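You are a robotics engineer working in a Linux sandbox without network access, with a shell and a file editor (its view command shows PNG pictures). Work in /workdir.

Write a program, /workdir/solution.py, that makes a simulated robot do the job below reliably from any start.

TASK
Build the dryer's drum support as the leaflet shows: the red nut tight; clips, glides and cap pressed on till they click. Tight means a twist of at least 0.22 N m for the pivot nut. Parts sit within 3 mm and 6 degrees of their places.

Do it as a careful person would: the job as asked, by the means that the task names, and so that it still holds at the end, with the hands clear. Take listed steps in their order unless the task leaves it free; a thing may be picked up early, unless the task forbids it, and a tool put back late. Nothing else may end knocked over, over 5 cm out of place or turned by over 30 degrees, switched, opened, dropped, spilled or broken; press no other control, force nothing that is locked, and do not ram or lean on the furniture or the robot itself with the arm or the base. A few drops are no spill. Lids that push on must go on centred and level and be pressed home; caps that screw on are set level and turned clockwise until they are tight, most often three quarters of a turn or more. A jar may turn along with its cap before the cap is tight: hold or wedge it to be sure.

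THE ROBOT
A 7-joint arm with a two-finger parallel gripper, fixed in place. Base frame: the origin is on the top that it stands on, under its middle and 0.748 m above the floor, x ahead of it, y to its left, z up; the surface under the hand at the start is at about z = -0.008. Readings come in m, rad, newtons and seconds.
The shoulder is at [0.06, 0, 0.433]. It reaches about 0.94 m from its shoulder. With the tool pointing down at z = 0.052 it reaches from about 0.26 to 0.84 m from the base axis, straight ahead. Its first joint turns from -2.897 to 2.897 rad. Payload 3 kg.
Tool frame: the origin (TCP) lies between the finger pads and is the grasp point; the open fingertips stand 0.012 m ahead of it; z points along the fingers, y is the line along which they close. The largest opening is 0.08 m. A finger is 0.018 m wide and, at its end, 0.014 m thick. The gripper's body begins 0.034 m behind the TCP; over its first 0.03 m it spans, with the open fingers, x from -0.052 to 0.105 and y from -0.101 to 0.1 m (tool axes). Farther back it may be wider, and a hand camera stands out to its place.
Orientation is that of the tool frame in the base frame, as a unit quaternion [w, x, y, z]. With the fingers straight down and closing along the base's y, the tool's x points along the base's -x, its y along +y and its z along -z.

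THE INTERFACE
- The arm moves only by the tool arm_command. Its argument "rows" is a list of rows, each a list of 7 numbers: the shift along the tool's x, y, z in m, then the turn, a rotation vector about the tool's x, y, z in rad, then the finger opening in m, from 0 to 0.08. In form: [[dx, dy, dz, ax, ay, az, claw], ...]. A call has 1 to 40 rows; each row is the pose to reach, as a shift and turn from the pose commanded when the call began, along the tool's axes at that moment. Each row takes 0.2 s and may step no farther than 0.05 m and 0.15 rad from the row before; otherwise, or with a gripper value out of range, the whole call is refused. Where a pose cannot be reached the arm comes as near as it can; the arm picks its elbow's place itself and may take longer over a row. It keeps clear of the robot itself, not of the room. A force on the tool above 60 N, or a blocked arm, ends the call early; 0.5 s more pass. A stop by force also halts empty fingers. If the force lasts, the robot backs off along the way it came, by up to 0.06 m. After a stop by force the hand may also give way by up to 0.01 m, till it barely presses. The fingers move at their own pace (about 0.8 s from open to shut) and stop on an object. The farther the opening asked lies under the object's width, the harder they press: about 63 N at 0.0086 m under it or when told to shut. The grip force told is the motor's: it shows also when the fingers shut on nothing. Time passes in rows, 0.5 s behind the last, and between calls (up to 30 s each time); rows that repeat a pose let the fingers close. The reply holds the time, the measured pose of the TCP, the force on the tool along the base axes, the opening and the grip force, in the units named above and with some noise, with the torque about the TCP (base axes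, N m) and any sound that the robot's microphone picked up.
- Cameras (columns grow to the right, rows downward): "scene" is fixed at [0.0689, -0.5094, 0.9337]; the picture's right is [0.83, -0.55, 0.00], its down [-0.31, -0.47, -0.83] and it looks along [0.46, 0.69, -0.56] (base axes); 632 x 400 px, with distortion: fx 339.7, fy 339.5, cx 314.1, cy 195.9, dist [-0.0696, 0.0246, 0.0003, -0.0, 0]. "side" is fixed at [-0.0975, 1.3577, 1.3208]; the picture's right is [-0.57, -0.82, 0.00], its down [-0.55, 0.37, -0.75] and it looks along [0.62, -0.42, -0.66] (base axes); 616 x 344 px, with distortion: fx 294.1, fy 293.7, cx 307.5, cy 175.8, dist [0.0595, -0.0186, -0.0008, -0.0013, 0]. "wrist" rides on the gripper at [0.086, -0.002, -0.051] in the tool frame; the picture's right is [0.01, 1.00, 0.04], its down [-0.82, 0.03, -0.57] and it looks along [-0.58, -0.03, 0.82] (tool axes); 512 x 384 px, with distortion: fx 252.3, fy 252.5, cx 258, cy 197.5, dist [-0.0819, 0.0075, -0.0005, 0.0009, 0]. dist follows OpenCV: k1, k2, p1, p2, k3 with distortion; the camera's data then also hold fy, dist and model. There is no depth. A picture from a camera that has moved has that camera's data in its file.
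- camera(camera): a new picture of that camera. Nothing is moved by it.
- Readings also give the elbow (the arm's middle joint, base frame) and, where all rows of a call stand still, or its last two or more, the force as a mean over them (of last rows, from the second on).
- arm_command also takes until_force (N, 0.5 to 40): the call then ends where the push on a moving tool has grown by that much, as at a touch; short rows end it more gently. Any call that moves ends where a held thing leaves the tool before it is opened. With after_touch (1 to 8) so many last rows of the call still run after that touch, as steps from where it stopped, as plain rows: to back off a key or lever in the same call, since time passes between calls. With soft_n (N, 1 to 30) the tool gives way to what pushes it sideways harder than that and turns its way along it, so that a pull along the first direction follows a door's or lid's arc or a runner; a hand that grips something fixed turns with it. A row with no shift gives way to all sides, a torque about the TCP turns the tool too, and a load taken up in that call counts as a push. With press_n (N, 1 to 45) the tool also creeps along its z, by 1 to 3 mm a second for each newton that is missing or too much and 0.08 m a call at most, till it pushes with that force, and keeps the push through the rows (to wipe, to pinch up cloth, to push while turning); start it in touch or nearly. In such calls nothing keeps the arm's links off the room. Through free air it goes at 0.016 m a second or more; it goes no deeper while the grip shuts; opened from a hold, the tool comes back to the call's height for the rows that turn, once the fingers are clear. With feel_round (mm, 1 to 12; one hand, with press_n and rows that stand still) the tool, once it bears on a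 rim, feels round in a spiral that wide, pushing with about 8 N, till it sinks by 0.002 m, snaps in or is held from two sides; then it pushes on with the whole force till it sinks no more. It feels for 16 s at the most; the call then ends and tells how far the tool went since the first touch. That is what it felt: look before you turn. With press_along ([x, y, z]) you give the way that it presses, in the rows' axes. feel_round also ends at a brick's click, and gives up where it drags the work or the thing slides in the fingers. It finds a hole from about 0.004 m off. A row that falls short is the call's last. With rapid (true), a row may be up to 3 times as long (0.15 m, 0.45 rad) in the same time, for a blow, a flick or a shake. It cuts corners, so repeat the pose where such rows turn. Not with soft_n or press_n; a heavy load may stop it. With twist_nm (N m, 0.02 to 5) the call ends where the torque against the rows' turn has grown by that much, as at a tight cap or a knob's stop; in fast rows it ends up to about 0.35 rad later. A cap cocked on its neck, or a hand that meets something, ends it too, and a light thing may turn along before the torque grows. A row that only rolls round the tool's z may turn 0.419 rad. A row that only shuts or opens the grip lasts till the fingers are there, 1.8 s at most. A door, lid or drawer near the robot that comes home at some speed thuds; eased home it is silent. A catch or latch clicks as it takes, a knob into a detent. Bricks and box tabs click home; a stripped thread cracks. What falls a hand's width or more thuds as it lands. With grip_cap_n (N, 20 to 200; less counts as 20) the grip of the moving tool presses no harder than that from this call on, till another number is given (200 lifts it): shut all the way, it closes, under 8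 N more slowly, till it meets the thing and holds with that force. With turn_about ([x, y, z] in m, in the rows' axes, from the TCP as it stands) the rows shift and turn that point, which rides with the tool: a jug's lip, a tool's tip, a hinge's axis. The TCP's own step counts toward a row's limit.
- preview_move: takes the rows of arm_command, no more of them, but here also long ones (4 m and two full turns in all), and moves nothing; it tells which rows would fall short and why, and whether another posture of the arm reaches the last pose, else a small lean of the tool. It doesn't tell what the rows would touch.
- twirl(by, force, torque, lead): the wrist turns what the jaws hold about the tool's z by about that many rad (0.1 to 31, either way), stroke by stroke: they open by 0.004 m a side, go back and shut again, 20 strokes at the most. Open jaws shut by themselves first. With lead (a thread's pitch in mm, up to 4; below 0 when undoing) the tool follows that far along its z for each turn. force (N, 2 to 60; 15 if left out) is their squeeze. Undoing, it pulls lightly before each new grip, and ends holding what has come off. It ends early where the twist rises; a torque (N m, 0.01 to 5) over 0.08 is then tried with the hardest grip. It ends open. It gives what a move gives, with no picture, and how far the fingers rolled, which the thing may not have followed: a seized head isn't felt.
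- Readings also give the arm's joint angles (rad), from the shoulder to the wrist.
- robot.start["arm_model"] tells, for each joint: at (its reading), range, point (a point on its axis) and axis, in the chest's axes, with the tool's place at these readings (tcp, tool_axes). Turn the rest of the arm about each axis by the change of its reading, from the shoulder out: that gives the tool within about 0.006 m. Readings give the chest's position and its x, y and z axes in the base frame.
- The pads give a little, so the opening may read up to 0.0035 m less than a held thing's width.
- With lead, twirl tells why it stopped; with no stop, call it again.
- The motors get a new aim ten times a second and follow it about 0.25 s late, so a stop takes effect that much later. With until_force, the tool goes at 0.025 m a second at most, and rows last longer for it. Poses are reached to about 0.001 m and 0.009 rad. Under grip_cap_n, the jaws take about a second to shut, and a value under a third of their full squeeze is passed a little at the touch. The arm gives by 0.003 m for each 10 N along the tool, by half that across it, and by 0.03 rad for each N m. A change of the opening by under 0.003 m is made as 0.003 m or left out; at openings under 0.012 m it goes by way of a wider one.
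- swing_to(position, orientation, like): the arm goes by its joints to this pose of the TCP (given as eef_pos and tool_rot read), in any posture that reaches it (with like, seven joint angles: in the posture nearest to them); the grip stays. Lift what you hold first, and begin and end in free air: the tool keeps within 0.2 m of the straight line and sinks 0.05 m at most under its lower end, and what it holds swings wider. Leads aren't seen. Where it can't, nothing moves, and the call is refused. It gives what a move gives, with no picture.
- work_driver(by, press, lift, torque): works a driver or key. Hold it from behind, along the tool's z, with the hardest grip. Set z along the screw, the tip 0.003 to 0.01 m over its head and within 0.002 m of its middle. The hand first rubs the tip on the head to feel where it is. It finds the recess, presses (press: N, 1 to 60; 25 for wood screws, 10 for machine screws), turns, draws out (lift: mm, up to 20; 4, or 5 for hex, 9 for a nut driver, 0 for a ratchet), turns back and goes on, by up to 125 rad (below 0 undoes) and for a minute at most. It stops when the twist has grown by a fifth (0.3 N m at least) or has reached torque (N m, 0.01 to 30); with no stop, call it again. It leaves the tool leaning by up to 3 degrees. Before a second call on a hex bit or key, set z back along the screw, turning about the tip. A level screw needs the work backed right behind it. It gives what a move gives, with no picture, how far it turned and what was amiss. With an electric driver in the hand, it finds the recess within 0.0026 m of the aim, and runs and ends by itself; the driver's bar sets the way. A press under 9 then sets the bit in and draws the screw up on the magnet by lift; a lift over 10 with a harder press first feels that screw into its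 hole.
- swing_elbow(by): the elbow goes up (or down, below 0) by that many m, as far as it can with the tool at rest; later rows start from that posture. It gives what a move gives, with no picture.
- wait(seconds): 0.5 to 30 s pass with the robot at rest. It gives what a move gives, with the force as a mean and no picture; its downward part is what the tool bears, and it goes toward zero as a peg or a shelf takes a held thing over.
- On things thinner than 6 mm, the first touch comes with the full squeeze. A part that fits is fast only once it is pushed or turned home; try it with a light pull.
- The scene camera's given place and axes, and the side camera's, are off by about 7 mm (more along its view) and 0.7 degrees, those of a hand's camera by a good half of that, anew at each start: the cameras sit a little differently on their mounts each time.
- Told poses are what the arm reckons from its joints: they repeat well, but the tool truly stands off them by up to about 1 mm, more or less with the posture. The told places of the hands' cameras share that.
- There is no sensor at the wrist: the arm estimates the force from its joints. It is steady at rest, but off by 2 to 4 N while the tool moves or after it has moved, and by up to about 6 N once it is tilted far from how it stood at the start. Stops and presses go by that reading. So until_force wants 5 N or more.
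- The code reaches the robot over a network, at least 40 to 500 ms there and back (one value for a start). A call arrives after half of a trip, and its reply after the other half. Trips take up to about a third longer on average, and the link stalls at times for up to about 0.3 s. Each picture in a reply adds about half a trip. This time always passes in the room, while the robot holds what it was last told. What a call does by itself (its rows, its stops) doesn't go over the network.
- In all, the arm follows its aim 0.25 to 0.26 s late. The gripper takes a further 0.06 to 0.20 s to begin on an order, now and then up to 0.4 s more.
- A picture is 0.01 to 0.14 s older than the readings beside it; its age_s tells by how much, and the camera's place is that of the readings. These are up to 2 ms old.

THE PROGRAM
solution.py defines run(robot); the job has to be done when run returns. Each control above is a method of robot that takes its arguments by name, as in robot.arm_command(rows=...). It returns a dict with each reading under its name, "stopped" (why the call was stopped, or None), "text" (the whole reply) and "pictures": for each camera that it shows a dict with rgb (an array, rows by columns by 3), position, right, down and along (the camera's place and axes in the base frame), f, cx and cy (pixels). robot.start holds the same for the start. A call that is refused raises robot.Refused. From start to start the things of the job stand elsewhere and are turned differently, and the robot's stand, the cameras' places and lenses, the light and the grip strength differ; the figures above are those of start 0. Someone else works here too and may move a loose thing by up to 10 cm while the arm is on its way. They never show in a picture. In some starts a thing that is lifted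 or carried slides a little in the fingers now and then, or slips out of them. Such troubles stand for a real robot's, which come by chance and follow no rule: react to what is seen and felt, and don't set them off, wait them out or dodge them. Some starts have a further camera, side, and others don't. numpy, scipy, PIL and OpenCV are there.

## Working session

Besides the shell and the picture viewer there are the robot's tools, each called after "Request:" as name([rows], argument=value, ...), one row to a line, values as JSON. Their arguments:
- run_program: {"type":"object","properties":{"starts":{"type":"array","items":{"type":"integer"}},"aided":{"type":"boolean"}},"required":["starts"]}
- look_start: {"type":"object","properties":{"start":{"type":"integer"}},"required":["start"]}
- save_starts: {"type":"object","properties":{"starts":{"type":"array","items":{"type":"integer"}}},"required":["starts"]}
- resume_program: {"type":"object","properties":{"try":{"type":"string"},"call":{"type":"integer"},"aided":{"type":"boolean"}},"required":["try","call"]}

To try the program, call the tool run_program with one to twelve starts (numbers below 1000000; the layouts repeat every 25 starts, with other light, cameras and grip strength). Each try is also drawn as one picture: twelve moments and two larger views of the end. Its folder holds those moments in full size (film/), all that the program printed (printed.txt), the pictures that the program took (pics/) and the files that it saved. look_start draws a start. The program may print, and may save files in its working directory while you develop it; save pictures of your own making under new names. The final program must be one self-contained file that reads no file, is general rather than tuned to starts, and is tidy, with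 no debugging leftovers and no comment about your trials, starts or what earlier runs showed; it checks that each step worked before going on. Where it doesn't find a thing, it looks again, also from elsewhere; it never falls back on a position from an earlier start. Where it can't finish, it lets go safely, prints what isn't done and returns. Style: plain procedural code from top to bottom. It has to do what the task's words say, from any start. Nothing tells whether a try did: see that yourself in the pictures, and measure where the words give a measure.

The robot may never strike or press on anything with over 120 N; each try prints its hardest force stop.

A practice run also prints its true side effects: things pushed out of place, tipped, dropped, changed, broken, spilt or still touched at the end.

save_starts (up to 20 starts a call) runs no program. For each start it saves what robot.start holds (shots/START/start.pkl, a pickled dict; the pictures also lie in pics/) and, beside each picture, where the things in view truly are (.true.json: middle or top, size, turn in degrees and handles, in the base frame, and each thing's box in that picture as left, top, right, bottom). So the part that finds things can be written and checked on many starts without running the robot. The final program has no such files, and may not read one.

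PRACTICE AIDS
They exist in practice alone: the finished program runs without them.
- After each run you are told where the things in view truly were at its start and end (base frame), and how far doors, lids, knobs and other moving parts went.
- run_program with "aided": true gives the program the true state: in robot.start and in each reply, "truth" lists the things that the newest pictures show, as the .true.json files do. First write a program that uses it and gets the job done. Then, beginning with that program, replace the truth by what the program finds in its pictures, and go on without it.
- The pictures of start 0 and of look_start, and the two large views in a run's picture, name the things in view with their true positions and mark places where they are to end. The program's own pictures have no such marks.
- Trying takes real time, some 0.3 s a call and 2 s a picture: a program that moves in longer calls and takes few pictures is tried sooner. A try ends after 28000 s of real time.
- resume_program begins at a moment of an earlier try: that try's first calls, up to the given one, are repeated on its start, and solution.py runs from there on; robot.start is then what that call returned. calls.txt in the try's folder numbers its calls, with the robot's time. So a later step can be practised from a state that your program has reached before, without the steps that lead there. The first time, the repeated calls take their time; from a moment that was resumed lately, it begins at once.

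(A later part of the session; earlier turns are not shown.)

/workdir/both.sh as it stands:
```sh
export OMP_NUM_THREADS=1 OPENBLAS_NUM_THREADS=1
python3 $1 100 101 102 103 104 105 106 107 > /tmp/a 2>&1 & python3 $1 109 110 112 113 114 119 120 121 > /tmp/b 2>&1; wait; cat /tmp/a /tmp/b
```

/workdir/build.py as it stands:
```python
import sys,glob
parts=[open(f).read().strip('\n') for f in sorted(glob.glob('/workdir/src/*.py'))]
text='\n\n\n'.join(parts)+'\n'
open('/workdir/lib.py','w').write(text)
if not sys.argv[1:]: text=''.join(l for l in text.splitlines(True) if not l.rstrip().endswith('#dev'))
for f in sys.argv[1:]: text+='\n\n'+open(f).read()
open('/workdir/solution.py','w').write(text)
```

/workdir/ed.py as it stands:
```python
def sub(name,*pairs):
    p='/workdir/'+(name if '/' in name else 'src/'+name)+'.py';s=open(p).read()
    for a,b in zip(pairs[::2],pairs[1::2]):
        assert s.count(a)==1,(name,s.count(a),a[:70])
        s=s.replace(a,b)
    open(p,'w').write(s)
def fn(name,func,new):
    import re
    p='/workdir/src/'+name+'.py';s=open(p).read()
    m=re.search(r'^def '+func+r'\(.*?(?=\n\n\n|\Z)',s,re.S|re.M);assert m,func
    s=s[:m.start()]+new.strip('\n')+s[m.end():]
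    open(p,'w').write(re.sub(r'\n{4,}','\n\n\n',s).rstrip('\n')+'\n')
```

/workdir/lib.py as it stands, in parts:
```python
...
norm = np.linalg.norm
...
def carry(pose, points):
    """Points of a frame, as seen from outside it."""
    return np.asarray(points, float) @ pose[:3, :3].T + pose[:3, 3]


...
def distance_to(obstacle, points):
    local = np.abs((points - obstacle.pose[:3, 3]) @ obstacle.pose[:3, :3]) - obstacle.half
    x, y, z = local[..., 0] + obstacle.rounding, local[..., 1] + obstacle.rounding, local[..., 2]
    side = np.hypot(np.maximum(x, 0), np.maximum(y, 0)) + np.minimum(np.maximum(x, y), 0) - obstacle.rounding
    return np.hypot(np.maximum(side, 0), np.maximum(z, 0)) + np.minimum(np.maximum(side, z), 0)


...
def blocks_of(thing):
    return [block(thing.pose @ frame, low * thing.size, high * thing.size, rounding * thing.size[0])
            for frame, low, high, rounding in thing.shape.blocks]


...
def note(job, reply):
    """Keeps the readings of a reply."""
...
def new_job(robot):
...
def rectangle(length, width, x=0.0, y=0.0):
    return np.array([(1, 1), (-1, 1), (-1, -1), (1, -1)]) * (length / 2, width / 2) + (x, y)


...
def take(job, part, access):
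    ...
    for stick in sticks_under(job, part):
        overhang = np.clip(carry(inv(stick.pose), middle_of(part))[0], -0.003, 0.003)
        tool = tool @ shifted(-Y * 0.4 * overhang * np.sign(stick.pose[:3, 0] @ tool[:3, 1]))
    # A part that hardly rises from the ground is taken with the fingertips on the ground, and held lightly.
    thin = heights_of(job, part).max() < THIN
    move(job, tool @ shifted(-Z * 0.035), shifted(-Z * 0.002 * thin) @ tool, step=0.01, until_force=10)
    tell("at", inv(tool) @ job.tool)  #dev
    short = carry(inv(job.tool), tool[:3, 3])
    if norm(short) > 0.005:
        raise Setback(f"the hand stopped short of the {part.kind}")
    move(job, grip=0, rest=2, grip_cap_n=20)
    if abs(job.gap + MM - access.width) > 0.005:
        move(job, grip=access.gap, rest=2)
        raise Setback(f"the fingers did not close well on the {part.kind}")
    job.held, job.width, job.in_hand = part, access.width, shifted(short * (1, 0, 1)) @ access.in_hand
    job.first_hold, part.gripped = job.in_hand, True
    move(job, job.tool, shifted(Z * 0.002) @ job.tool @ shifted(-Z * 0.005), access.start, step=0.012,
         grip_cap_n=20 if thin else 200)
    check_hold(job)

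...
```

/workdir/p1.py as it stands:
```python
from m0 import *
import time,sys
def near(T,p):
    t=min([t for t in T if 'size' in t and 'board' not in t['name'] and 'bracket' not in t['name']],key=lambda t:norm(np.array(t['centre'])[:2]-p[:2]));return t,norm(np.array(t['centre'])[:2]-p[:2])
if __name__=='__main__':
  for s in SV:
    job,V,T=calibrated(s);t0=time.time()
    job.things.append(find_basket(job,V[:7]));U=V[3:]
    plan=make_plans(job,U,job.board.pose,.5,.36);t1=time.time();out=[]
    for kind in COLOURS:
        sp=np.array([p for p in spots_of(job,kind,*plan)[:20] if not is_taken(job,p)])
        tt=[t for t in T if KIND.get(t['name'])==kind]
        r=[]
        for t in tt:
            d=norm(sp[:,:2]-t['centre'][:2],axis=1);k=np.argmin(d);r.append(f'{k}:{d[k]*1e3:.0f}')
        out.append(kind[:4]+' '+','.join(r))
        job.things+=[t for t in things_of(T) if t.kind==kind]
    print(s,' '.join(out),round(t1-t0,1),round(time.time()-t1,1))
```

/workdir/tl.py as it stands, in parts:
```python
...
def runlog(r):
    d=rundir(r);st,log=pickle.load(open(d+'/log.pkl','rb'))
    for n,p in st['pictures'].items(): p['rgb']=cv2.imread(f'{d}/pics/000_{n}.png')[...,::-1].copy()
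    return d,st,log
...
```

```bash
cd /workdir && cat > x10.py <<'E'
from w import *
import glob
R=[]
for f in sorted(glob.glob('/workdir/runs/0[123]?_*/log.pkl')):
    d=os.path.dirname(f)
    try: d,st,log=runlog(d); job=new_job(Record(start=st))
    except Exception as e: continue
    B=blocks_of(job.things[0])[:4]
    for n,(name,k,r) in enumerate(log,1):
        if isinstance(r,str) or 'eef_pos' not in r or name=='camera': continue
        note(job,r); P=carry(job.tool,job.hand); D=np.array([distance_to(b,P) for b in B])
        met='meet the robot' in r['text']
        if D.min()<.016 or met:
            b,i=np.unravel_index(D.argmin(),D.shape); R.append((round(D.min()*1e3,1),d[-12:],n,b,(job.hand[i]*1e3).round(),(P[i]*1e3).round(),'MET' if met else ''))
last={}
for r in sorted(R,key=lambda r:r[0]):
    key=(r[1],r[2]//8,r[-1])
    if key not in last: last[key]=1; print(*r)
E
python3 -W ignore x10.py | head -70
```

```text
1.6 0_start28019 67 0 [  23. -103.  -46.] [ 149. -125.   72.] 
1.6 037_start235 183 0 [ 21.  64. -34.] [148. 212.  67.] 
2.0 037_start235 184 0 [ 21.  64. -34.] [149. 212.  67.] 
4.5 035_start211 70 0 [ 99.  21. -33.] [148.  42. 105.] 
4.9 037_start237 236 0 [-21. 103. -34.] [  2. 221. 101.] 
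5.1 037_start242 191 0 [ 21.  52. -34.] [150. 218.  65.] 
5.2 010_start123 170 0 [ 21.  77. -34.] [147. 217.  63.] 
5.4 020_start152 62 0 [ 90. -17. -53.] [146. 155. 106.] 
5.6 010_start102 52 0 [-53.  17. -56.] [153. 154.  71.] 
5.6 014_start145 91 0 [  28. -103.  -70.] [153. 194.  91.] 
5.6 7_start51020 162 0 [-53. -17. -46.] [153. 214.  69.] 
6.1 020_start150 182 0 [ 23.  90. -46.] [153. 214.  72.] 
6.2 010_start101 215 0 [ 26. 103. -58.] [ 13. 222.  69.] 
6.3 010_start101 216 0 [ 26. 103. -58.] [ 13. 222.  69.] 
6.4 010_start102 31 0 [  23. -103.  -46.] [153.  11.  69.] 
6.4 010_start102 32 0 [  23. -103.  -46.] [153.  11.  69.] 
6.6 010_start105 33 0 [-28. 103. -70.] [  -2. -137.   98.] 
7.0 035_start220 32 0 [-53.  17. -36.] [154. 123.  70.] 
7.1 035_start220 31 0 [-53.  17. -36.] [154. 123.  70.] 
7.5 014_start165 213 0 [ -21. -103.  -34.] [ 69. 222.  64.] 
7.6 011_start129 145 0 [ 21.  77. -34.] [151. 217.  61.] 
7.6 24_start4004 187 0 [-53. -17. -36.] [155. 206.  68.] 
7.8 012_start134 182 0 [ -28. -103.  -70.] [  5. 224.  99.] 
8.0 014_start142 182 0 [ 21.  52. -34.] [155. 218.  68.] 
8.2 014_start147 225 0 [ 72.   7. -53.] [139. 219. 109.] 
8.3 020_start150 108 0 [  26. -103.  -58.] [151. 223.  71.] 
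8.4 020_start152 317 0 [ 91.  15. -53.] [145.  98. 109.] 
8.5 012_start135 186 0 [ 21.  64. -34.] [156. 211.  70.] 
8.9 011_start128 146 0 [ 21.  39. -34.] [155. 216.  64.] 
9.0 012_start134 150 0 [102. -17. -37.] [118. 158. 110.] 
9.3 012_start138 60 0 [ 71.  -1. -58.] [145. 213. 110.] 
9.3 014_start149 169 0 [ 72.   1. -55.] [149. 179. 110.] 
9.5 011_start126 200 0 [ 74.   2. -61.] [117. 223. 108.] 
9.8 020_start161 168 0 [-53.  17. -36.] [157. 126.  68.] 
10.0 014_start144 317 0 [ 61.  -2. -63.] [ 128. -130.  111.] 
10.2 011_start129 162 0 [-53. -17. -36.] [157. 207.  72.] 
10.3 014_start149 94 0 [ 23. -77. -46.] [155. 223.  69.] 
10.3 020_start159 151 0 [ 21. 103. -34.] [ -3. 226.  67.] 
10.3 020_start159 152 0 [ 21. 103. -34.] [ -3. 226.  67.] 
10.4 012_start138 224 0 [  21. -103.  -34.] [153. -22.  60.] 
10.5 020_start161 232 0 [ -21. -103.  -34.] [155. 143.  61.] 
10.6 010_start101 244 0 [ 77. -11. -55.] [143. 220. 111.] 
10.6 010_start101 313 0 [ 77. -11. -55.] [142. 221. 111.] 
10.6 012_start138 223 0 [  21. -103.  -34.] [153. -22.  59.] 
10.6 7_start51020 145 0 [ 21.  90. -34.] [156. 220.  64.] 
10.7 010_start101 258 0 [ 77. -11. -55.] [142. 220. 111.] 
10.8 010_start101 300 0 [ 77. -11. -55.] [141. 221. 111.] 
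10.9 014_start144 70 2 [104. -22. -38.] [144. -16. 120.] 
11.0 010_start101 329 0 [ 77. -11. -55.] [142. 221. 111.] 
11.0 010_start101 342 0 [ 77. -11. -55.] [143. 221. 111.] 
11.0 010_start101 344 0 [ 77. -11. -55.] [143. 221. 111.] 
11.1 010_start101 229 0 [ 77. -11. -55.] [142. 221. 111.] 
11.1 010_start101 232 0 [ 77. -11. -55.] [142. 221. 111.] 
11.1 010_start101 272 0 [ 77. -11. -55.] [143. 221. 111.] 
11.1 010_start101 287 0 [ 77. -11. -55.] [143. 221. 111.] 
11.1 012_start134 209 0 [-53. -17. -36.] [ 89. 227.  66.] 
11.2 010_start101 271 0 [ 77. -11. -55.] [142. 221. 111.] 
11.2 010_start101 288 0 [ 77. -11. -55.] [143. 221. 111.] 
11.4 010_start123 92 0 [ 28. -90. -70.] [158. 213.  91.] 
11.4 010_start123 148 0 [ 75.  15. -53.] [138. 213. 112.] 
11.4 014_start142 162 0 [104.  15. -39.] [104. 211. 112.] 
11.4 037_start248 167 0 [ 21.  64. -34.] [158. 204.  67.] 
11.5 014_start145 144 0 [ 21.  90. -34.] [157. 219.  63.] 
11.6 014_start149 150 0 [ 80. -10. -49.] [142. 219. 112.] 
11.6 020_start161 231 0 [ -21. -103.  -34.] [156. 142.  61.] 
11.8 020_start159 170 0 [ -30. -103.  -81.] [ -5. 228. 104.] 
12.1 010_start102 194 0 [-53.  17. -36.] [159. -93.  95.] 
12.1 020_start152 204 0 [-53.  17. -36.] [159. -93.  95.] 
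12.2 037_start264 203 0 [ -28. -103.  -70.] [159. 108.  95.] 
12.4 035_start214 48 0 [ -30. -103.  -81.] [158. 108. 106.] [ WARN:0@3.382] global loadsave.cpp:275 findDecoder imread_('/workdir/runs/025_start10014/pics/000_scene.png'): can't open/read file: check file path/integrity
```

```bash
cd /workdir && sed -i 's/if D.min()<.016 or met:/if D[2].min()<.04 or met:/; s/b,i=np.unravel_index(D.argmin(),D.shape); R.append((round(D.min()\*1e3,1)/b=2;i=D[2].argmin(); R.append((round(D[2].min()*1e3,1)/; s/,.MET. if met else ..))/,round(link_clearance(job,B[2:3],job.joints[None])[0]*1e3),job.joints.round(1),"MET" if met else ""))/' x10.py && python3 -W ignore x10.py 2>/dev/null | cut -c1-140 | awk 'NR<=26 || /MET/'
```

```text
10.9 014_start144 70 2 [104. -22. -38.] [144. -16. 120.] 40 [-0.2  0.7  0.   2.8  0.   0.4  0.2] 
13.7 0_start28019 55 2 [102. -11. -40.] [148.  -6. 118.] 40 [-0.2  0.7  0.   2.9  0.   0.2  0.2] MET
13.8 0_start28019 56 2 [102. -11. -40.] [148.  -6. 118.] 40 [-0.2  0.7  0.   2.9  0.   0.2  0.2] 
16.1 014_start144 317 2 [104. -22. -38.] [ 96. -87. 115.] 40 [-1.2  0.7  0.1  2.8  0.2  0.3 -0. ] 
18.1 4_start10014 477 2 [-53. -17. -36.] [ 75. -96. 191.] 40 [-1.6  0.4  0.3  2.8  2.7 -0.3  0.4] 
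18.5 4_start10014 538 2 [-53. -17. -36.] [ 76. -96. 191.] 40 [-1.5  0.4  0.3  2.8  2.7 -0.3  0.3] 
18.5 4_start10014 708 2 [-53. -17. -36.] [ 76. -96. 191.] 40 [-1.5  0.4  0.3  2.8  2.7 -0.3  0.4] 
18.7 4_start10014 378 2 [-53. -17. -36.] [ 76. -96. 190.] 40 [-1.6  0.4  0.3  2.8  2.7 -0.3  0.4] 
18.8 4_start10014 769 2 [-53. -17. -36.] [ 76. -96. 191.] 40 [-1.5  0.4  0.3  2.8  2.7 -0.3  0.4] 
18.9 4_start10014 418 2 [-53. -17. -36.] [ 76. -96. 190.] 40 [-1.5  0.4  0.3  2.8  2.7 -0.3  0.3] 
19.1 4_start10014 830 2 [-53. -17. -36.] [ 76. -97. 191.] 40 [-1.5  0.4  0.3  2.8  2.7 -0.3  0.4] 
19.4 4_start10014 606 2 [-53. -17. -36.] [ 76. -97. 191.] 40 [-1.5  0.4  0.3  2.8  2.7 -0.3  0.4] 
19.5 4_start10014 650 2 [-53. -17. -36.] [ 76. -97. 191.] 40 [-1.5  0.4  0.3  2.8  2.7 -0.3  0.4] 
20.1 012_start138 223 2 [106. -16. -37.] [116.  79. 116.] 40 [-0.1  0.8  0.3  2.8  0.5  0.2 -0. ] 
20.2 012_start138 224 2 [106. -16. -37.] [116.  79. 116.] 40 [-0.1  0.7  0.3  2.8  0.5  0.2 -0. ] 
20.4 035_start211 69 2 [119.  22. -58.] [146.  42. 137.] 40 [ 0.5  0.7 -0.1  2.8 -0.1  0.3  0. ] 
20.9 037_start236 173 2 [102.  18. -39.] [147.  41. 113.] 40 [ 0.5  0.7 -0.1  2.8 -0.1  0.3  0. ] 
21.0 020_start152 317 2 [108. -17. -42.] [135.  61. 112.] 40 [0.4 0.7 0.1 2.8 0.2 0.3 0. ] 
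21.2 014_start144 51 2 [ -30. -103.  -81.] [147.  41. 166.] 40 [ 0.3  0.5 -0.1  2.8  2.4  0.   0.5] MET
21.9 010_start102 31 2 [  30. -103.  -81.] [156.  -0. 103.] 40 [-0.2  0.7  0.2  2.7  1.8  0.4 -0.6] 
21.9 010_start102 32 2 [  30. -103.  -81.] [156.  -0. 103.] 40 [-0.2  0.7  0.2  2.7  1.8  0.4 -0.6] 
22.4 013_start140 476 2 [-21.  90. -34.] [157.   2. 183.] 39 [ 0.6  0.3 -0.3  2.9 -2.5 -0.3 -0.3] MET
22.6 013_start140 367 2 [-21. 103. -34.] [157.   1. 168.] 40 [ 0.5  0.3 -0.2  2.9 -2.4 -0.2 -0.4] MET
22.7 0_start28019 308 2 [121.  -9. -66.] [108. -87. 150.] 40 [-1.2  0.6  0.1  2.8  0.2  0.3 -0. ] 
23.1 013_start141 300 2 [-53.  17. -36.] [157.   7. 114.] 35 [ 0.6  0.5 -0.1  2.9  2.3  0.2  1.4] 
23.8 014_start144 49 2 [ -30. -103.  -81.] [151.  38. 166.] 40 [ 0.3  0.5 -0.1  2.8  2.4  0.1  0.5] 
25.5 035_start211 61 2 [118. -10. -61.] [128.  76. 148.] 40 [ 0.5  0.5  0.   2.8  2.1  0.2 -1.2] MET
```

```bash
cd /workdir && cat > x11.py <<'E'
from w import *
import glob
R=[]
for f in sorted(glob.glob('/workdir/runs/0[123]?_*/log.pkl')):
    st,log=pickle.load(open(f,'rb'))
    for n,(name,k,r) in enumerate(log,1):
        if isinstance(r,str) or 'joint angles' not in r or name=='camera': continue
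        j=np.array(r['joint angles']); met='meet the robot' in r['text']
        if j[3]>2.83 or met: R.append((j[3],f[-20:-8],n,name[:3],j.round(2),'MET' if met else ''))
print(st['arm_model']['range'])
last=set()
for r in sorted(R,key=lambda r:-r[0]):
    key=(r[1],r[2]//8,r[-1])
    if key not in last: last.add(key); print(*r)
E
python3 -W ignore x11.py | awk 'NR<=22 || /MET/'
```

```text
[[-2.86234, 2.86234], [-1.72788, 1.72788], [-2.86234, 2.86234], [0.10472, 3.03687], [-2.86234, 2.86234], [-0.57596, 3.12414], [-3.64774, 2.07694]]
3.019 014_start144 59 swi [ 0.8  -0.14 -0.97  3.02 -0.7   0.46 -2.19] 
3.016 010_start105 19 swi [-0.94 -0.84  1.22  3.02  1.21  0.95  0.78] 
2.995 010_start123 132 swi [ 0.88  0.15 -0.    3.    1.    0.    0.66] 
2.993 037_start248 131 swi [ 0.32  0.15  0.    2.99 -1.    0.01 -2.6 ] 
2.983 020_start150 160 arm [-0.02  0.31  0.67  2.98 -0.66  0.09 -1.84] 
2.979 011_start129 129 swi [ 0.33  0.16 -0.02  2.98 -1.05 -0.   -2.81] 
2.978 4_start10014 479 swi [-0.92 -0.01 -0.43  2.98 -0.07  0.09 -0.29] 
2.976 4_start10014 377 swi [-0.91 -0.01 -0.44  2.98 -0.03  0.09 -0.33] 
2.976 4_start10014 540 swi [-0.95 -0.01 -0.41  2.98 -0.07  0.09 -0.3 ] 
2.976 4_start10014 710 swi [-0.94 -0.02 -0.4   2.98 -0.03  0.09 -0.33] 
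2.974 4_start10014 420 swi [-0.92 -0.01 -0.44  2.97 -0.07  0.09 -0.3 ] 
2.974 4_start10014 771 swi [-0.91 -0.01 -0.45  2.97 -0.09  0.09 -0.28] 
2.974 24_start4004 152 swi [ 0.33  0.17 -0.02  2.97 -1.07 -0.   -1.5 ] 
2.972 4_start10014 608 swi [-0.94 -0.01 -0.42  2.97 -0.12  0.09 -0.26] 
2.965 037_start242 183 swi [ 0.76  0.11  0.09  2.96  0.75  0.51 -3.02] 
2.964 010_start105 294 swi [ 0.44  0.21 -0.8   2.96  0.57  0.16  0.6 ] 
2.964 024_start164 163 swi [-0.35  0.16  0.16  2.96 -0.83  0.03 -1.98] 
2.964 037_start242 187 swi [ 0.81  0.11  0.05  2.96  0.76  0.52 -3.03] 
2.958 037_start236 164 swi [ 0.32 -0.39  0.    2.96 -0.03  1.08 -0.04] 
2.957 0_start28019 45 swi [-0.26 -0.32  0.02  2.96  0.1   1.14  0.07] 
2.953 0_start28019 58 swi [-0.25 -0.32  0.    2.95  0.09  1.14  0.08] 
2.869 013_start140 367 arm [ 0.51  0.34 -0.22  2.87 -2.38 -0.18 -0.43] MET
2.857 0_start28019 55 arm [-0.23  0.66  0.01  2.86  0.03  0.25  0.21] MET
2.852 013_start140 474 arm [ 0.56  0.32 -0.27  2.85 -2.53 -0.28 -0.33] MET
2.822 035_start211 61 arm [ 0.48  0.51  0.03  2.82  2.06  0.16 -1.17] MET
2.817 014_start144 51 arm [ 0.31  0.54 -0.12  2.82  2.39  0.04  0.53] MET
```

```bash
cd /workdir && cat > e1.py <<'E'
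from ed import *
sub('70_handle','''    if norm(short) > 0.005:
''','''    if norm(short) > 0.005:
        # A blocked way will be blocked again, so it weighs more against this posture than a mishap does.
        job.failed += [access.joints] * 2
''')
E
python3 e1.py && python3 build.py dev/log.py; ls runs/038_start60020 runs/038_start60020/film | head -30
```

```text
runs/038_start60020:
calls.txt
film
film.png
pics
printed.txt
solution.py

runs/038_start60020/film:
00_0s.png
01_25s.png
02_86s.png
03_109s.png
04_143s.png
05_177s.png
06_239s.png
07_299s.png
08_371s.png
09_460s.png
10_675s.png
11_819s.png
```

Request:
run_program(starts=[63019,269,227,230])

```text
start 63019: the program ran to its end; ended at 894 s after 372 calls; force stops 0; side effects: none; picture: runs/039_start63019/film.png
truly, at the start (base frame, m): drum support bracket middle [0.432, -0.027, 0.043], turned -145.0 degrees; idler arm middle [0.538, -0.135, 0.028], turned 81.0 degrees; idler pulley middle [0.369, -0.266, 0.02], turned 161.0 degrees; brass spacer middle [0.836, -0.01, 0.005], turned -31.0 degrees; drum roller middle [0.646, -0.069, 0.024], turned 145.0 degrees; fiber washer middle [0.706, 0.131, 0.018], turned 7.0 degrees; brass spacer middle [0.742, 0.06, 0.015], turned -167.0 degrees; drum roller middle [0.564, 0.164, 0.024], turned -15.0 degrees; fiber washer middle [0.667, 0.184, 0.018], turned 47.0 degrees; pivot nut middle [0.292, -0.184, 0.017], turned 64.0 degrees; axle cap middle [0.133, -0.143, 0.017], turned 130.0 degrees; triangle clip middle [0.262, -0.319, 0.014], turned -89.0 degrees; drum glide middle [0.229, -0.115, 0.018], turned -50.0 degrees; triangle clip middle [0.231, -0.226, 0.014], turned 14.0 degrees; drum glide middle [0.197, -0.032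, 0.008], turned -129.0 degrees; green work board middle [0.46, -0.056, 0.008], turned -149.0 degrees
truly, at the end (base frame, m): drum support bracket middle [0.432, -0.03, 0.043], turned -145.0 degrees; idler arm middle [0.407, 0.001, 0.042], turned -145.0 degrees; idler pulley middle [0.369, -0.025, 0.041], turned 167.0 degrees; drum roller middle [0.531, 0.004, 0.048], turned 137.0 degrees; fiber washer middle [0.531, 0.003, 0.064], turned 10.0 degrees; drum roller middle [0.366, -0.111, 0.048], turned -84.0 degrees; fiber washer middle [0.365, -0.111, 0.064], turned 52.0 degrees; pivot nut middle [0.445, 0.028, 0.038], turned 161.0 degrees; axle cap middle [0.369, -0.025, 0.061], turned -165.0 degrees; triangle clip middle [0.367, -0.108, 0.071], turned -26.0 degrees; drum glide middle [0.481, -0.054, 0.031], turned -146.0 degrees; triangle clip middle [0.528, 0.003, 0.071], turned 95.0 degrees; drum glide middle [0.437, -0.084, 0.031], turned -145.0 degrees; green work board middle [0.461, -0.056, 0.008], turned -149.0 degrees; drum support leaflet middle [0.589, -0.359, 0.132], turned -146.0 degrees
Setback: the hand stopped short of the glide.
Setback: the hand stopped short of the glide.
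Setback: the hand stopped short of the glide.
Setback: the hand stopped short of the spacer.
Twists 0.37 0.23 0.46
Sank 0.0
The nut bore a twist of 0.35 N m.
The drum support is built.

start 269: the program ran to its end; ended at 825 s after 367 calls; force stops 0; side effects: none; picture: runs/039_start269/film.png
truly, at the start (base frame, m): drum support bracket middle [0.432, -0.027, 0.043], turned -145.0 degrees; idler arm middle [0.538, -0.135, 0.028], turned 81.0 degrees; idler pulley middle [0.369, -0.266, 0.02], turned 161.0 degrees; brass spacer middle [0.836, -0.009, 0.005], turned -31.0 degrees; drum roller middle [0.646, -0.069, 0.024], turned 145.0 degrees; fiber washer middle [0.706, 0.132, 0.018], turned 7.0 degrees; brass spacer middle [0.742, 0.06, 0.015], turned -167.0 degrees; drum roller middle [0.564, 0.164, 0.024], turned -15.0 degrees; fiber washer middle [0.667, 0.184, 0.018], turned 47.0 degrees; pivot nut middle [0.292, -0.184, 0.017], turned 64.0 degrees; axle cap middle [0.133, -0.143, 0.017], turned 130.0 degrees; triangle clip middle [0.262, -0.318, 0.014], turned -89.0 degrees; drum glide middle [0.229, -0.115, 0.018], turned -50.0 degrees; triangle clip middle [0.231, -0.226, 0.014], turned 14.0 degrees; drum glide middle [0.197, -0.032, 0.008], turned -128.0 degrees; drum support leaflet middle [0.59, -0.359, 0.132], turned -146.0 degrees
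truly, at the end (base frame, m): drum support bracket middle [0.433, -0.027, 0.043], turned -145.0 degrees; idler arm middle [0.408, 0.004, 0.042], turned -145.0 degrees; idler pulley middle [0.371, -0.023, 0.041], turned 165.0 degrees; drum roller middle [0.532, 0.007, 0.048], turned 135.0 degrees; fiber washer middle [0.532, 0.007, 0.064], turned 26.0 degrees; brass spacer middle [0.532, 0.007, 0.028], turned 163.0 degrees; drum roller middle [0.367, -0.108, 0.048], turned -86.0 degrees; fiber washer middle [0.367, -0.107, 0.064], turned 67.0 degrees; pivot nut middle [0.445, 0.031, 0.038], turned 162.0 degrees; axle cap middle [0.371, -0.022, 0.059], turned -150.0 degrees; triangle clip middle [0.368, -0.105, 0.071], turned -25.0 degrees; drum glide middle [0.482, -0.051, 0.031], turned -146.0 degrees; triangle clip middle [0.529, 0.006, 0.071], turned 95.0 degrees; drum glide middle [0.438, -0.082, 0.031], turned -146.0 degrees; green work board middle [0.461, -0.055, 0.008], turned -149.0 degrees; drum support leaflet middle [0.59, -0.359, 0.132], turned -146.0 degrees
Setback: the hand stopped short of the glide.
Setback: the hand stopped short of the glide.
Twists 0.06 0.35 0.55
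Sank 1.7
The nut bore a twist of 0.32 N m.
The drum support is built.

start 227: the program ran to its end; ended at 834 s after 351 calls; force stops 0; side effects: none; picture: runs/039_start227/film.png
truly, at the start (base frame, m): drum support bracket middle [0.424, 0.238, 0.037], turned -125.0 degrees; idler arm middle [0.596, 0.186, 0.021], turned 56.0 degrees; idler pulley middle [0.515, 0.022, 0.007], turned 42.0 degrees; brass spacer middle [0.587, 0.4, 0.006], turned -127.0 degrees; drum roller middle [0.649, 0.305, 0.016], turned 119.0 degrees; fiber washer middle [0.608, 0.469, 0.01], turned 81.0 degrees; brass spacer middle [0.708, 0.47, -0.003], turned 108.0 degrees; drum roller middle [0.457, 0.502, 0.006], turned -116.0 degrees; fiber washer middle [0.556, 0.513, 0.01], turned -128.0 degrees; pivot nut middle [0.303, 0.025, 0.009], turned -8.0 degrees; axle cap middle [0.183, 0.094, -0.001], turned -132.0 degrees; triangle clip middle [0.209, -0.071, -0.005], turned 59.0 degrees; drum glide middle [0.252, 0.039, 0.009], turned 104.0 degrees; triangle clip middle [0.364, -0.173, -0.005], turned 13.0 degrees; drum glide middle [0.193, 0.161, 0.0], turned -105.0 degrees; green work board middle [0.462, 0.211, -0.001], turned -125.0 degrees
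truly, at the end (base frame, m): drum support bracket middle [0.425, 0.239, 0.037], turned -125.0 degrees; idler arm middle [0.388, 0.261, 0.035], turned -126.0 degrees; idler pulley middle [0.359, 0.222, 0.034], turned 112.0 degrees; brass spacer middle [0.513, 0.31, 0.021], turned -134.0 degrees; drum roller middle [0.513, 0.31, 0.042], turned 144.0 degrees; fiber washer middle [0.513, 0.31, 0.06], turned 30.0 degrees; drum roller middle [0.388, 0.133, 0.042], turned -91.0 degrees; fiber washer middle [0.387, 0.133, 0.06], turned 167.0 degrees; pivot nut middle [0.416, 0.302, 0.032], turned 52.0 degrees; axle cap middle [0.359, 0.221, 0.054], turned -93.0 degrees; triangle clip middle [0.515, 0.308, 0.066], turned -126.0 degrees; drum glide middle [0.484, 0.233, 0.024], turned 54.0 degrees; triangle clip middle [0.385, 0.131, 0.066], turned 115.0 degrees; drum glide middle [0.45, 0.186, 0.024], turned -126.0 degrees; green work board middle [0.463, 0.212, -0.001], turned -125.0 degrees
Twists 0.62 0.63
Sank 1.4
The nut bore a twist of 0.42 N m.
The drum support is built.

start 230: the program ran to its end; ended at 867 s after 331 calls; force stops 0; side effects: none; picture: runs/039_start230/film.png
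truly, at the start (base frame, m): drum support bracket middle [0.328, -0.039, 0.044], turned -145.0 degrees; idler arm middle [0.483, -0.136, 0.029], turned 127.0 degrees; idler pulley middle [0.293, -0.211, 0.02], turned -110.0 degrees; brass spacer middle [0.731, 0.018, 0.006], turned -68.0 degrees; drum roller middle [0.56, -0.087, 0.024], turned 33.0 degrees; fiber washer middle [0.594, 0.113, 0.019], turned -138.0 degrees; brass spacer middle [0.686, 0.08, 0.006], turned -165.0 degrees; drum roller middle [0.524, 0.072, 0.024], turned -106.0 degrees; fiber washer middle [0.557, 0.168, 0.019], turned -115.0 degrees; pivot nut middle [0.155, -0.202, 0.018], turned 88.0 degrees; axle cap middle [0.211, -0.203, 0.017], turned -126.0 degrees; triangle clip middle [0.15, -0.398, 0.004], turned -134.0 degrees; drum glide middle [0.06, -0.274, 0.008], turned -60.0 degrees; triangle clip middle [0.207, -0.268, 0.014], turned 140.0 degrees; drum glide middle [0.073, -0.209, 0.018], turned 56.0 degrees
truly, at the end (base frame, m): drum support bracket middle [0.327, -0.038, 0.044], turned -145.0 degrees; idler arm middle [0.301, -0.005, 0.043], turned -145.0 degrees; idler pulley middle [0.263, -0.032, 0.042], turned -29.0 degrees; drum roller middle [0.428, -0.003, 0.05], turned 68.0 degrees; fiber washer middle [0.429, -0.002, 0.066], turned -117.0 degrees; drum roller middle [0.259, -0.121, 0.05], turned 50.0 degrees; fiber washer middle [0.259, -0.122, 0.066], turned 55.0 degrees; pivot nut middle [0.339, 0.021, 0.039], turned 102.0 degrees; axle cap middle [0.263, -0.031, 0.061], turned -77.0 degrees; triangle clip middle [0.261, -0.124, 0.072], turned -145.0 degrees; drum glide middle [0.333, -0.094, 0.032], turned -145.0 degrees; triangle clip middle [0.43, -0.005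, 0.072], turned -145.0 degrees; drum glide middle [0.378, -0.062, 0.032], turned 35.0 degrees; green work board middle [0.367, -0.081, 0.009], turned -145.0 degrees
Twists 0.38 0.42 0.71
Sank 2.9
The nut bore a twist of 0.50 N m.
The drum support is built.
```

```bash
cd /workdir && awk '/===== cap/{p=1} p' runs/039_start63019/dev.txt | cut -c1-130 | tail -22; echo; awk '/===== cap/{p=1} p' runs/039_start269/dev.txt | cut -c1-130 | tail -16; grep -B5 "short of the spacer" runs/039_start63019/dev.txt | cut -c1-200; grep -B5 "short of the glide" runs/039_start63019/dev.txt | grep -E "plan|arm_c 10" | cut -c1-200
```

```text
# 351 arm_c 20 [-1.6, -0.8, -0.2] 0.0182 17.5 
# 352 arm_c 200 [1.0, 0.9, -1.2] 0.0176 61.9 
   hand@355 0.2 0.6 -0.4 | 0.1 -0.0 0.1 m0.75
   bracket@355 -0.2 0.0 0.2 | 0.1 -0.0 -0.1 m0.90
   base@355 0.1 -0.3 -0.0 | 0.0 0.0 -0.3 m0.77
# 357 arm_c 7 [0.8, -3.7, 0.5] 0.0176 61.8 stopped in row 5: TOUCH
   off -0.4 -0.2 1.2 | -0.0 -0.1 0.0
# 358 arm_c 25 [-3.1, -1.5, 24.9] 0.0176 61.1 
# 359 arm_c 2 [-0.1, -2.0, 3.6] 0.0176 61.3 
# 360 arm_c [-0.3, -2.1, -0.1] 0.0308 0.0 
   bracket@362 0.2 -0.1 -0.1 | -0.1 0.1 0.0 m0.93
   base@362 -0.0 0.2 0.0 | -0.0 -0.0 0.0 m0.65
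   after@362 -0.2 -0.0 1.5 | 0.1 -0.1 0.0 m0.94
# 363 arm_c [0.2, -1.3, -1.7] 0.0 48.5 
# 365 arm_c 7 [-1.1, -0.5, 0.2] 0.0 48.6 heard: snap | stopped in row 6: TOUCH
# 366 arm_c 12 [-3.5, -0.4, 13.1] 0.0 48.5 
# 367 arm_c 25 [-6.0, -0.1, 25.5] 0.0 48.8 
# 368 arm_c 2 [-1.4, -0.5, 3.8] 0.0 49.1 
   bracket@370 0.3 0.4 -0.2 | -0.0 -0.1 0.0 m0.80
   base@370 -0.0 0.1 0.0 | 0.0 0.0 0.1 m0.90
   after@370 -0.1 0.0 1.4 | 0.1 0.0 -0.0 m0.87
The drum support is built.

   pre@353 0.1 0.1 -0.1 | 0.0 -0.0 0.0 m0.68
   at 0.2 0.2 0.2 | -0.1 0.1 -0.1
# 355 arm_c 20 [0.4, -0.2, 2.2] 0.0182 18.1 
# 356 arm_c 200 [-0.3, 1.9, 0.9] 0.0176 62.3 
   hand@359 -0.5 0.1 0.3 | -0.0 1.8 -0.0 m0.65
   bracket@359 0.3 -0.3 -0.4 | -0.0 0.0 -0.1 m0.89
   base@359 -0.2 0.2 0.0 | -0.0 -0.0 0.3 m0.81
# 361 arm_c 7 [3.2, 1.2, 2.6] 0.0176 63.3 stopped in row 3: TOUCH
   off 0.5 -0.2 9.8 | 0.2 0.1 -0.0
# 362 arm_c 10 4 [2.5, 1.1, 4.8] 0.0176 63.2 the tool went since the first touch: [0.0001, 0.0001, -0.0006] | heard: snap | stoppe
   off -0.3 -0.3 1.0 | -0.6 0.3 -0.0
# 363 arm_c [2.3, 0.5, 3.9] 0.0308 0.2 
   bracket@365 0.2 0.0 -0.1 | 0.0 -0.0 0.1 m0.89
   base@365 0.1 0.2 -0.0 | -0.0 0.0 0.0 m0.89
   after@365 -0.1 -0.3 0.0 | 0.3 -0.0 -0.0 m0.90
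The drum support is built.
   plan 30 0 0 [-7. -0.  8.] room 10 1.1 0.1
# 141 arm_c [1.1, -1.2, 1.3] 0.0372 0.1 
   pre@143 -0.0 -0.8 0.1 | -0.0 0.1 0.0 m0.92
# 144 arm_c 10 [1.8, 0.0, 1.8] 0.0372 0.0 stopped in row 6: TOUCH
   at 0.7 -0.1 -7.2 | 0.2 0.1 -0.3
Setback: the hand stopped short of the spacer.
   plan 35 7 14 [-7. -0. 10.] room 9 1.7 False
# 62 arm_c 10 [-1.5, -0.4, -1.1] 0.0464 0.1 out of reach, approached as far as the arm can: row 6 (row 6: the arm would meet the robot's body; short by 0.003 m and 0.0 rad)
   plan 35 7 14 [-7. -0. 10.] room 9 1.8 False
# 74 arm_c 10 [-0.9, -1.1, -1.6] 0.0464 0.0 out of reach, approached as far as the arm can: row 5 (row 5: the arm would meet the robot's body; short by 0.003 m and 0.0 rad)
   plan 35 7 14 [-9. -0. 12.] room 10 2.3 False
# 85 arm_c 10 [-0.1, -0.8, 0.4] 0.0464 0.1 out of reach, approached as far as the arm can: row 5 (row 5: the arm would meet the robot's body; short by 0.004 m and 0.0 rad)
```

```bash
cd /workdir && cat g1.py; sh both.sh "-W ignore g1.py" > g_old.txt; python3 -c "
from ed import *
sub('31_models','rectangle(95, 20, 17), 70)','rectangle(95, 20, 17), 80)')"; python3 build.py dev/log.py; sh both.sh "-W ignore g1.py" > g_new.txt; wc -l g_old.txt g_new.txt; head -5 g_new.txt | cut -c1-200
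```

```text
from p1 import *
import os
for s in [int(a) for a in sys.argv[1:]] or SV:
    job,V,T=calibrated(s);t0=time.time();job.hand=hand_points(job.mount)
    if not os.path.exists(f'/tmp/parts{s}.pkl'):
        job.things.append(find_basket(job,V[:7]));b=job.things[-1];d=inv(job.board.pose)@b.pose;print('   basket',d[:2,3].round(3),round(heading(d[:,0]),2),b.size.round(2),round(edge_match(job,b,V[:7],job.things),2))
        P=find_parts(job,[x.kind for x in SEATS],V[3:],job.board.pose,.52,.38)
        pickle.dump([(t.kind,t.pose,t.size) for t in job.things[4:]],open(f'/tmp/parts{s}.pkl','wb'))
    else: job.things+=[new_thing(*t) for t in pickle.load(open(f'/tmp/parts{s}.pkl','rb'))];P=[t for t in job.things if t.kind in COLOURS]
    out=[];t1=time.time()
    for seat in SEATS:
        if not loose_parts(job,seat.kind): continue
        p=loose_parts(job,seat.kind)[0];note_stick(job,p)
        t,d=near(T,middle_of(p));e=np.degrees(np.arccos(np.clip(p.pose[2,2],-1,1)))-t['tilt']
        if KIND.get(t['name'])!=p.kind or d>.005 or abs(e)>5: out.append(f'[{p.kind} {d:.3f} {e:.0f}]')
        t2=time.time()
        try:
            a=plan_taking(job,p,seat)
            if a.cost>2.5 and abs(e)<5: out.append(f'{p.kind}'+(f'({t["tilt"]})' if t['tilt'] else '')+' '+' '.join(map(str,a.why))+(f' {time.time()-t2:.0f}s' if time.time()-t2>5 else '')+';')
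        except Setback: out.append(f'{p.kind} NONE {p.pose[:2,3].round(2)} {t["tilt"]} {time.time()-t2:.0f}s;')
        p.pose=seat_pose(job,seat);p.seat=seat
        if p.kind=='nut': out.append('sweep %.0f'%(1e3*clearance(obstacles_of(job,[p]),swept(p.pose@shifted(Z*(.017*job.scale+.005))@turns_about_z(24)@pointing_down(0),job.hand)).min()))
    print(s,len(P),*out,round(t1-t0),round(time.time()-t1))
  14 g_old.txt
  14 g_new.txt
  28 total
Traceback (most recent call last):
  File "/workdir/g1.py", line 18, in <module>
    a=plan_taking(job,p,seat)
  File "/workdir/lib.py", line 1432, in plan_taking
    light = [job.basket, job.leaflet]
```

```bash
cd /workdir && sed -i 's/    out=\[\];t1=time.time()/    out=[];t1=time.time();job.basket=next(t for t in job.things if t.kind=="basket")/' g1.py && sh both.sh "-W ignore g1.py" > g_new.txt; sed -i 's/rectangle(95, 20, 17), 80)/rectangle(95, 20, 17), 70)/' lib.py; sh both.sh "-W ignore g1.py" > g_old.txt; python3 build.py dev/log.py; cut -c1-330 g_new.txt; diff <(sed -E 's/ [0-9]+s;/;/g; s/ [0-9]+ [0-9]+$//' g_old.txt) <(sed -E 's/ [0-9]+s;/;/g; s/ [0-9]+ [0-9]+$//' g_new.txt) | cut -c1-330
```

```text
100 14 spacer 0 -15 0 [-0.  0. 12.] room 14 2.8 False 9s; washer 45 0 0 [-4.  0.  7.] room 6 0.7 0.1; sweep 9 0 24
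101 14 clip 50 0 0 [-6. -0.  9.] room 0 7.8 0.3 6s; sweep 7 cap(180) -140 0 0 [-5.  0.  7.] room 9 0.3 None; 0 17
102 14 glide -10 0 0 [-6.  0.  6.] room 6 2.9 0.7; spacer 30 0 0 [ 1.  0. 10.] room 8 3.6 0.0; sweep 3 cap -15 0 0 [-6.  0.  8.] room 7 4.1 0.2; 0 10
103 14 sweep 6 0 14
104 14 spacer 40 0 0 [-9.  0. 12.] room 10 2.5 0.0; sweep 5 0 12
105 14 glide(90) -60 0 0 [-6.  0.  7.] room 15 0.4 None; spacer -20 0 0 [-5.  0. 10.] room 5 3.5 0.2; spacer 20 0 0 [1. 0. 8.] room 9 2.8 0.5; sweep 8 0 24
106 14 sweep 9 0 8
107 14 spacer(90) -60 15 0 [-8.  0. 10.] room 5 2.5 False; [idler arm 0.007 -21] sweep 10 cap(180) -135 0 0 [-6.  0.  9.] room 5 1.3 None; 0 17
109 14 sweep 9 0 11
110 14 clip(36) 50 0 0 [-6.  0. 10.] room 15 2.0 0.1; sweep 8 0 14
112 14 sweep 5 0 9
113 14 glide 35 0 0 [-5. -0.  7.] room 9 0.4 0.3; clip 40 0 0 [-5. -0.  7.] room 7 0.6 0.2; sweep 7 0 8
114 14 glide(90) -50 -7 0 [-5.  0.  7.] room 10 0.9 False; spacer -25 -15 0 [ 8.  0. 12.] room 3 5.4 False 9s; clip(29) -25 0 0 [ 7. -0. 10.] room 15 1.3 0.1; clip(28) 35 0 0 [-3. -0.  8.] room 15 1.2 0.1; sweep 8 0 19
119 14 [glide 0.001 90] spacer 30 0 0 [-5.  0.  7.] room 5 1.2 0.1; sweep 9 0 11
120 14 clip 30 0 0 [-6.  0.  7.] room 11 1.8 0.2; idler arm 0 0 0 [-0. -0.  6.] room 15 0.1 0.1; sweep 8 0 11
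121 14 glide(90) -95 0 0 [ 1. -0.  6.] room 15 0.3 None; sweep 9 0 11
12c12
< 113 14 glide 35 0 0 [-5. -0.  7.] room 9 0.4 0.3; sweep 7
---
> 113 14 glide 35 0 0 [-5. -0.  7.] room 9 0.4 0.3; clip 40 0 0 [-5. -0.  7.] room 7 0.6 0.2; sweep 7
```

```bash
cd /workdir; grep -c "17), 80)" solution.py
```

```text
1
```

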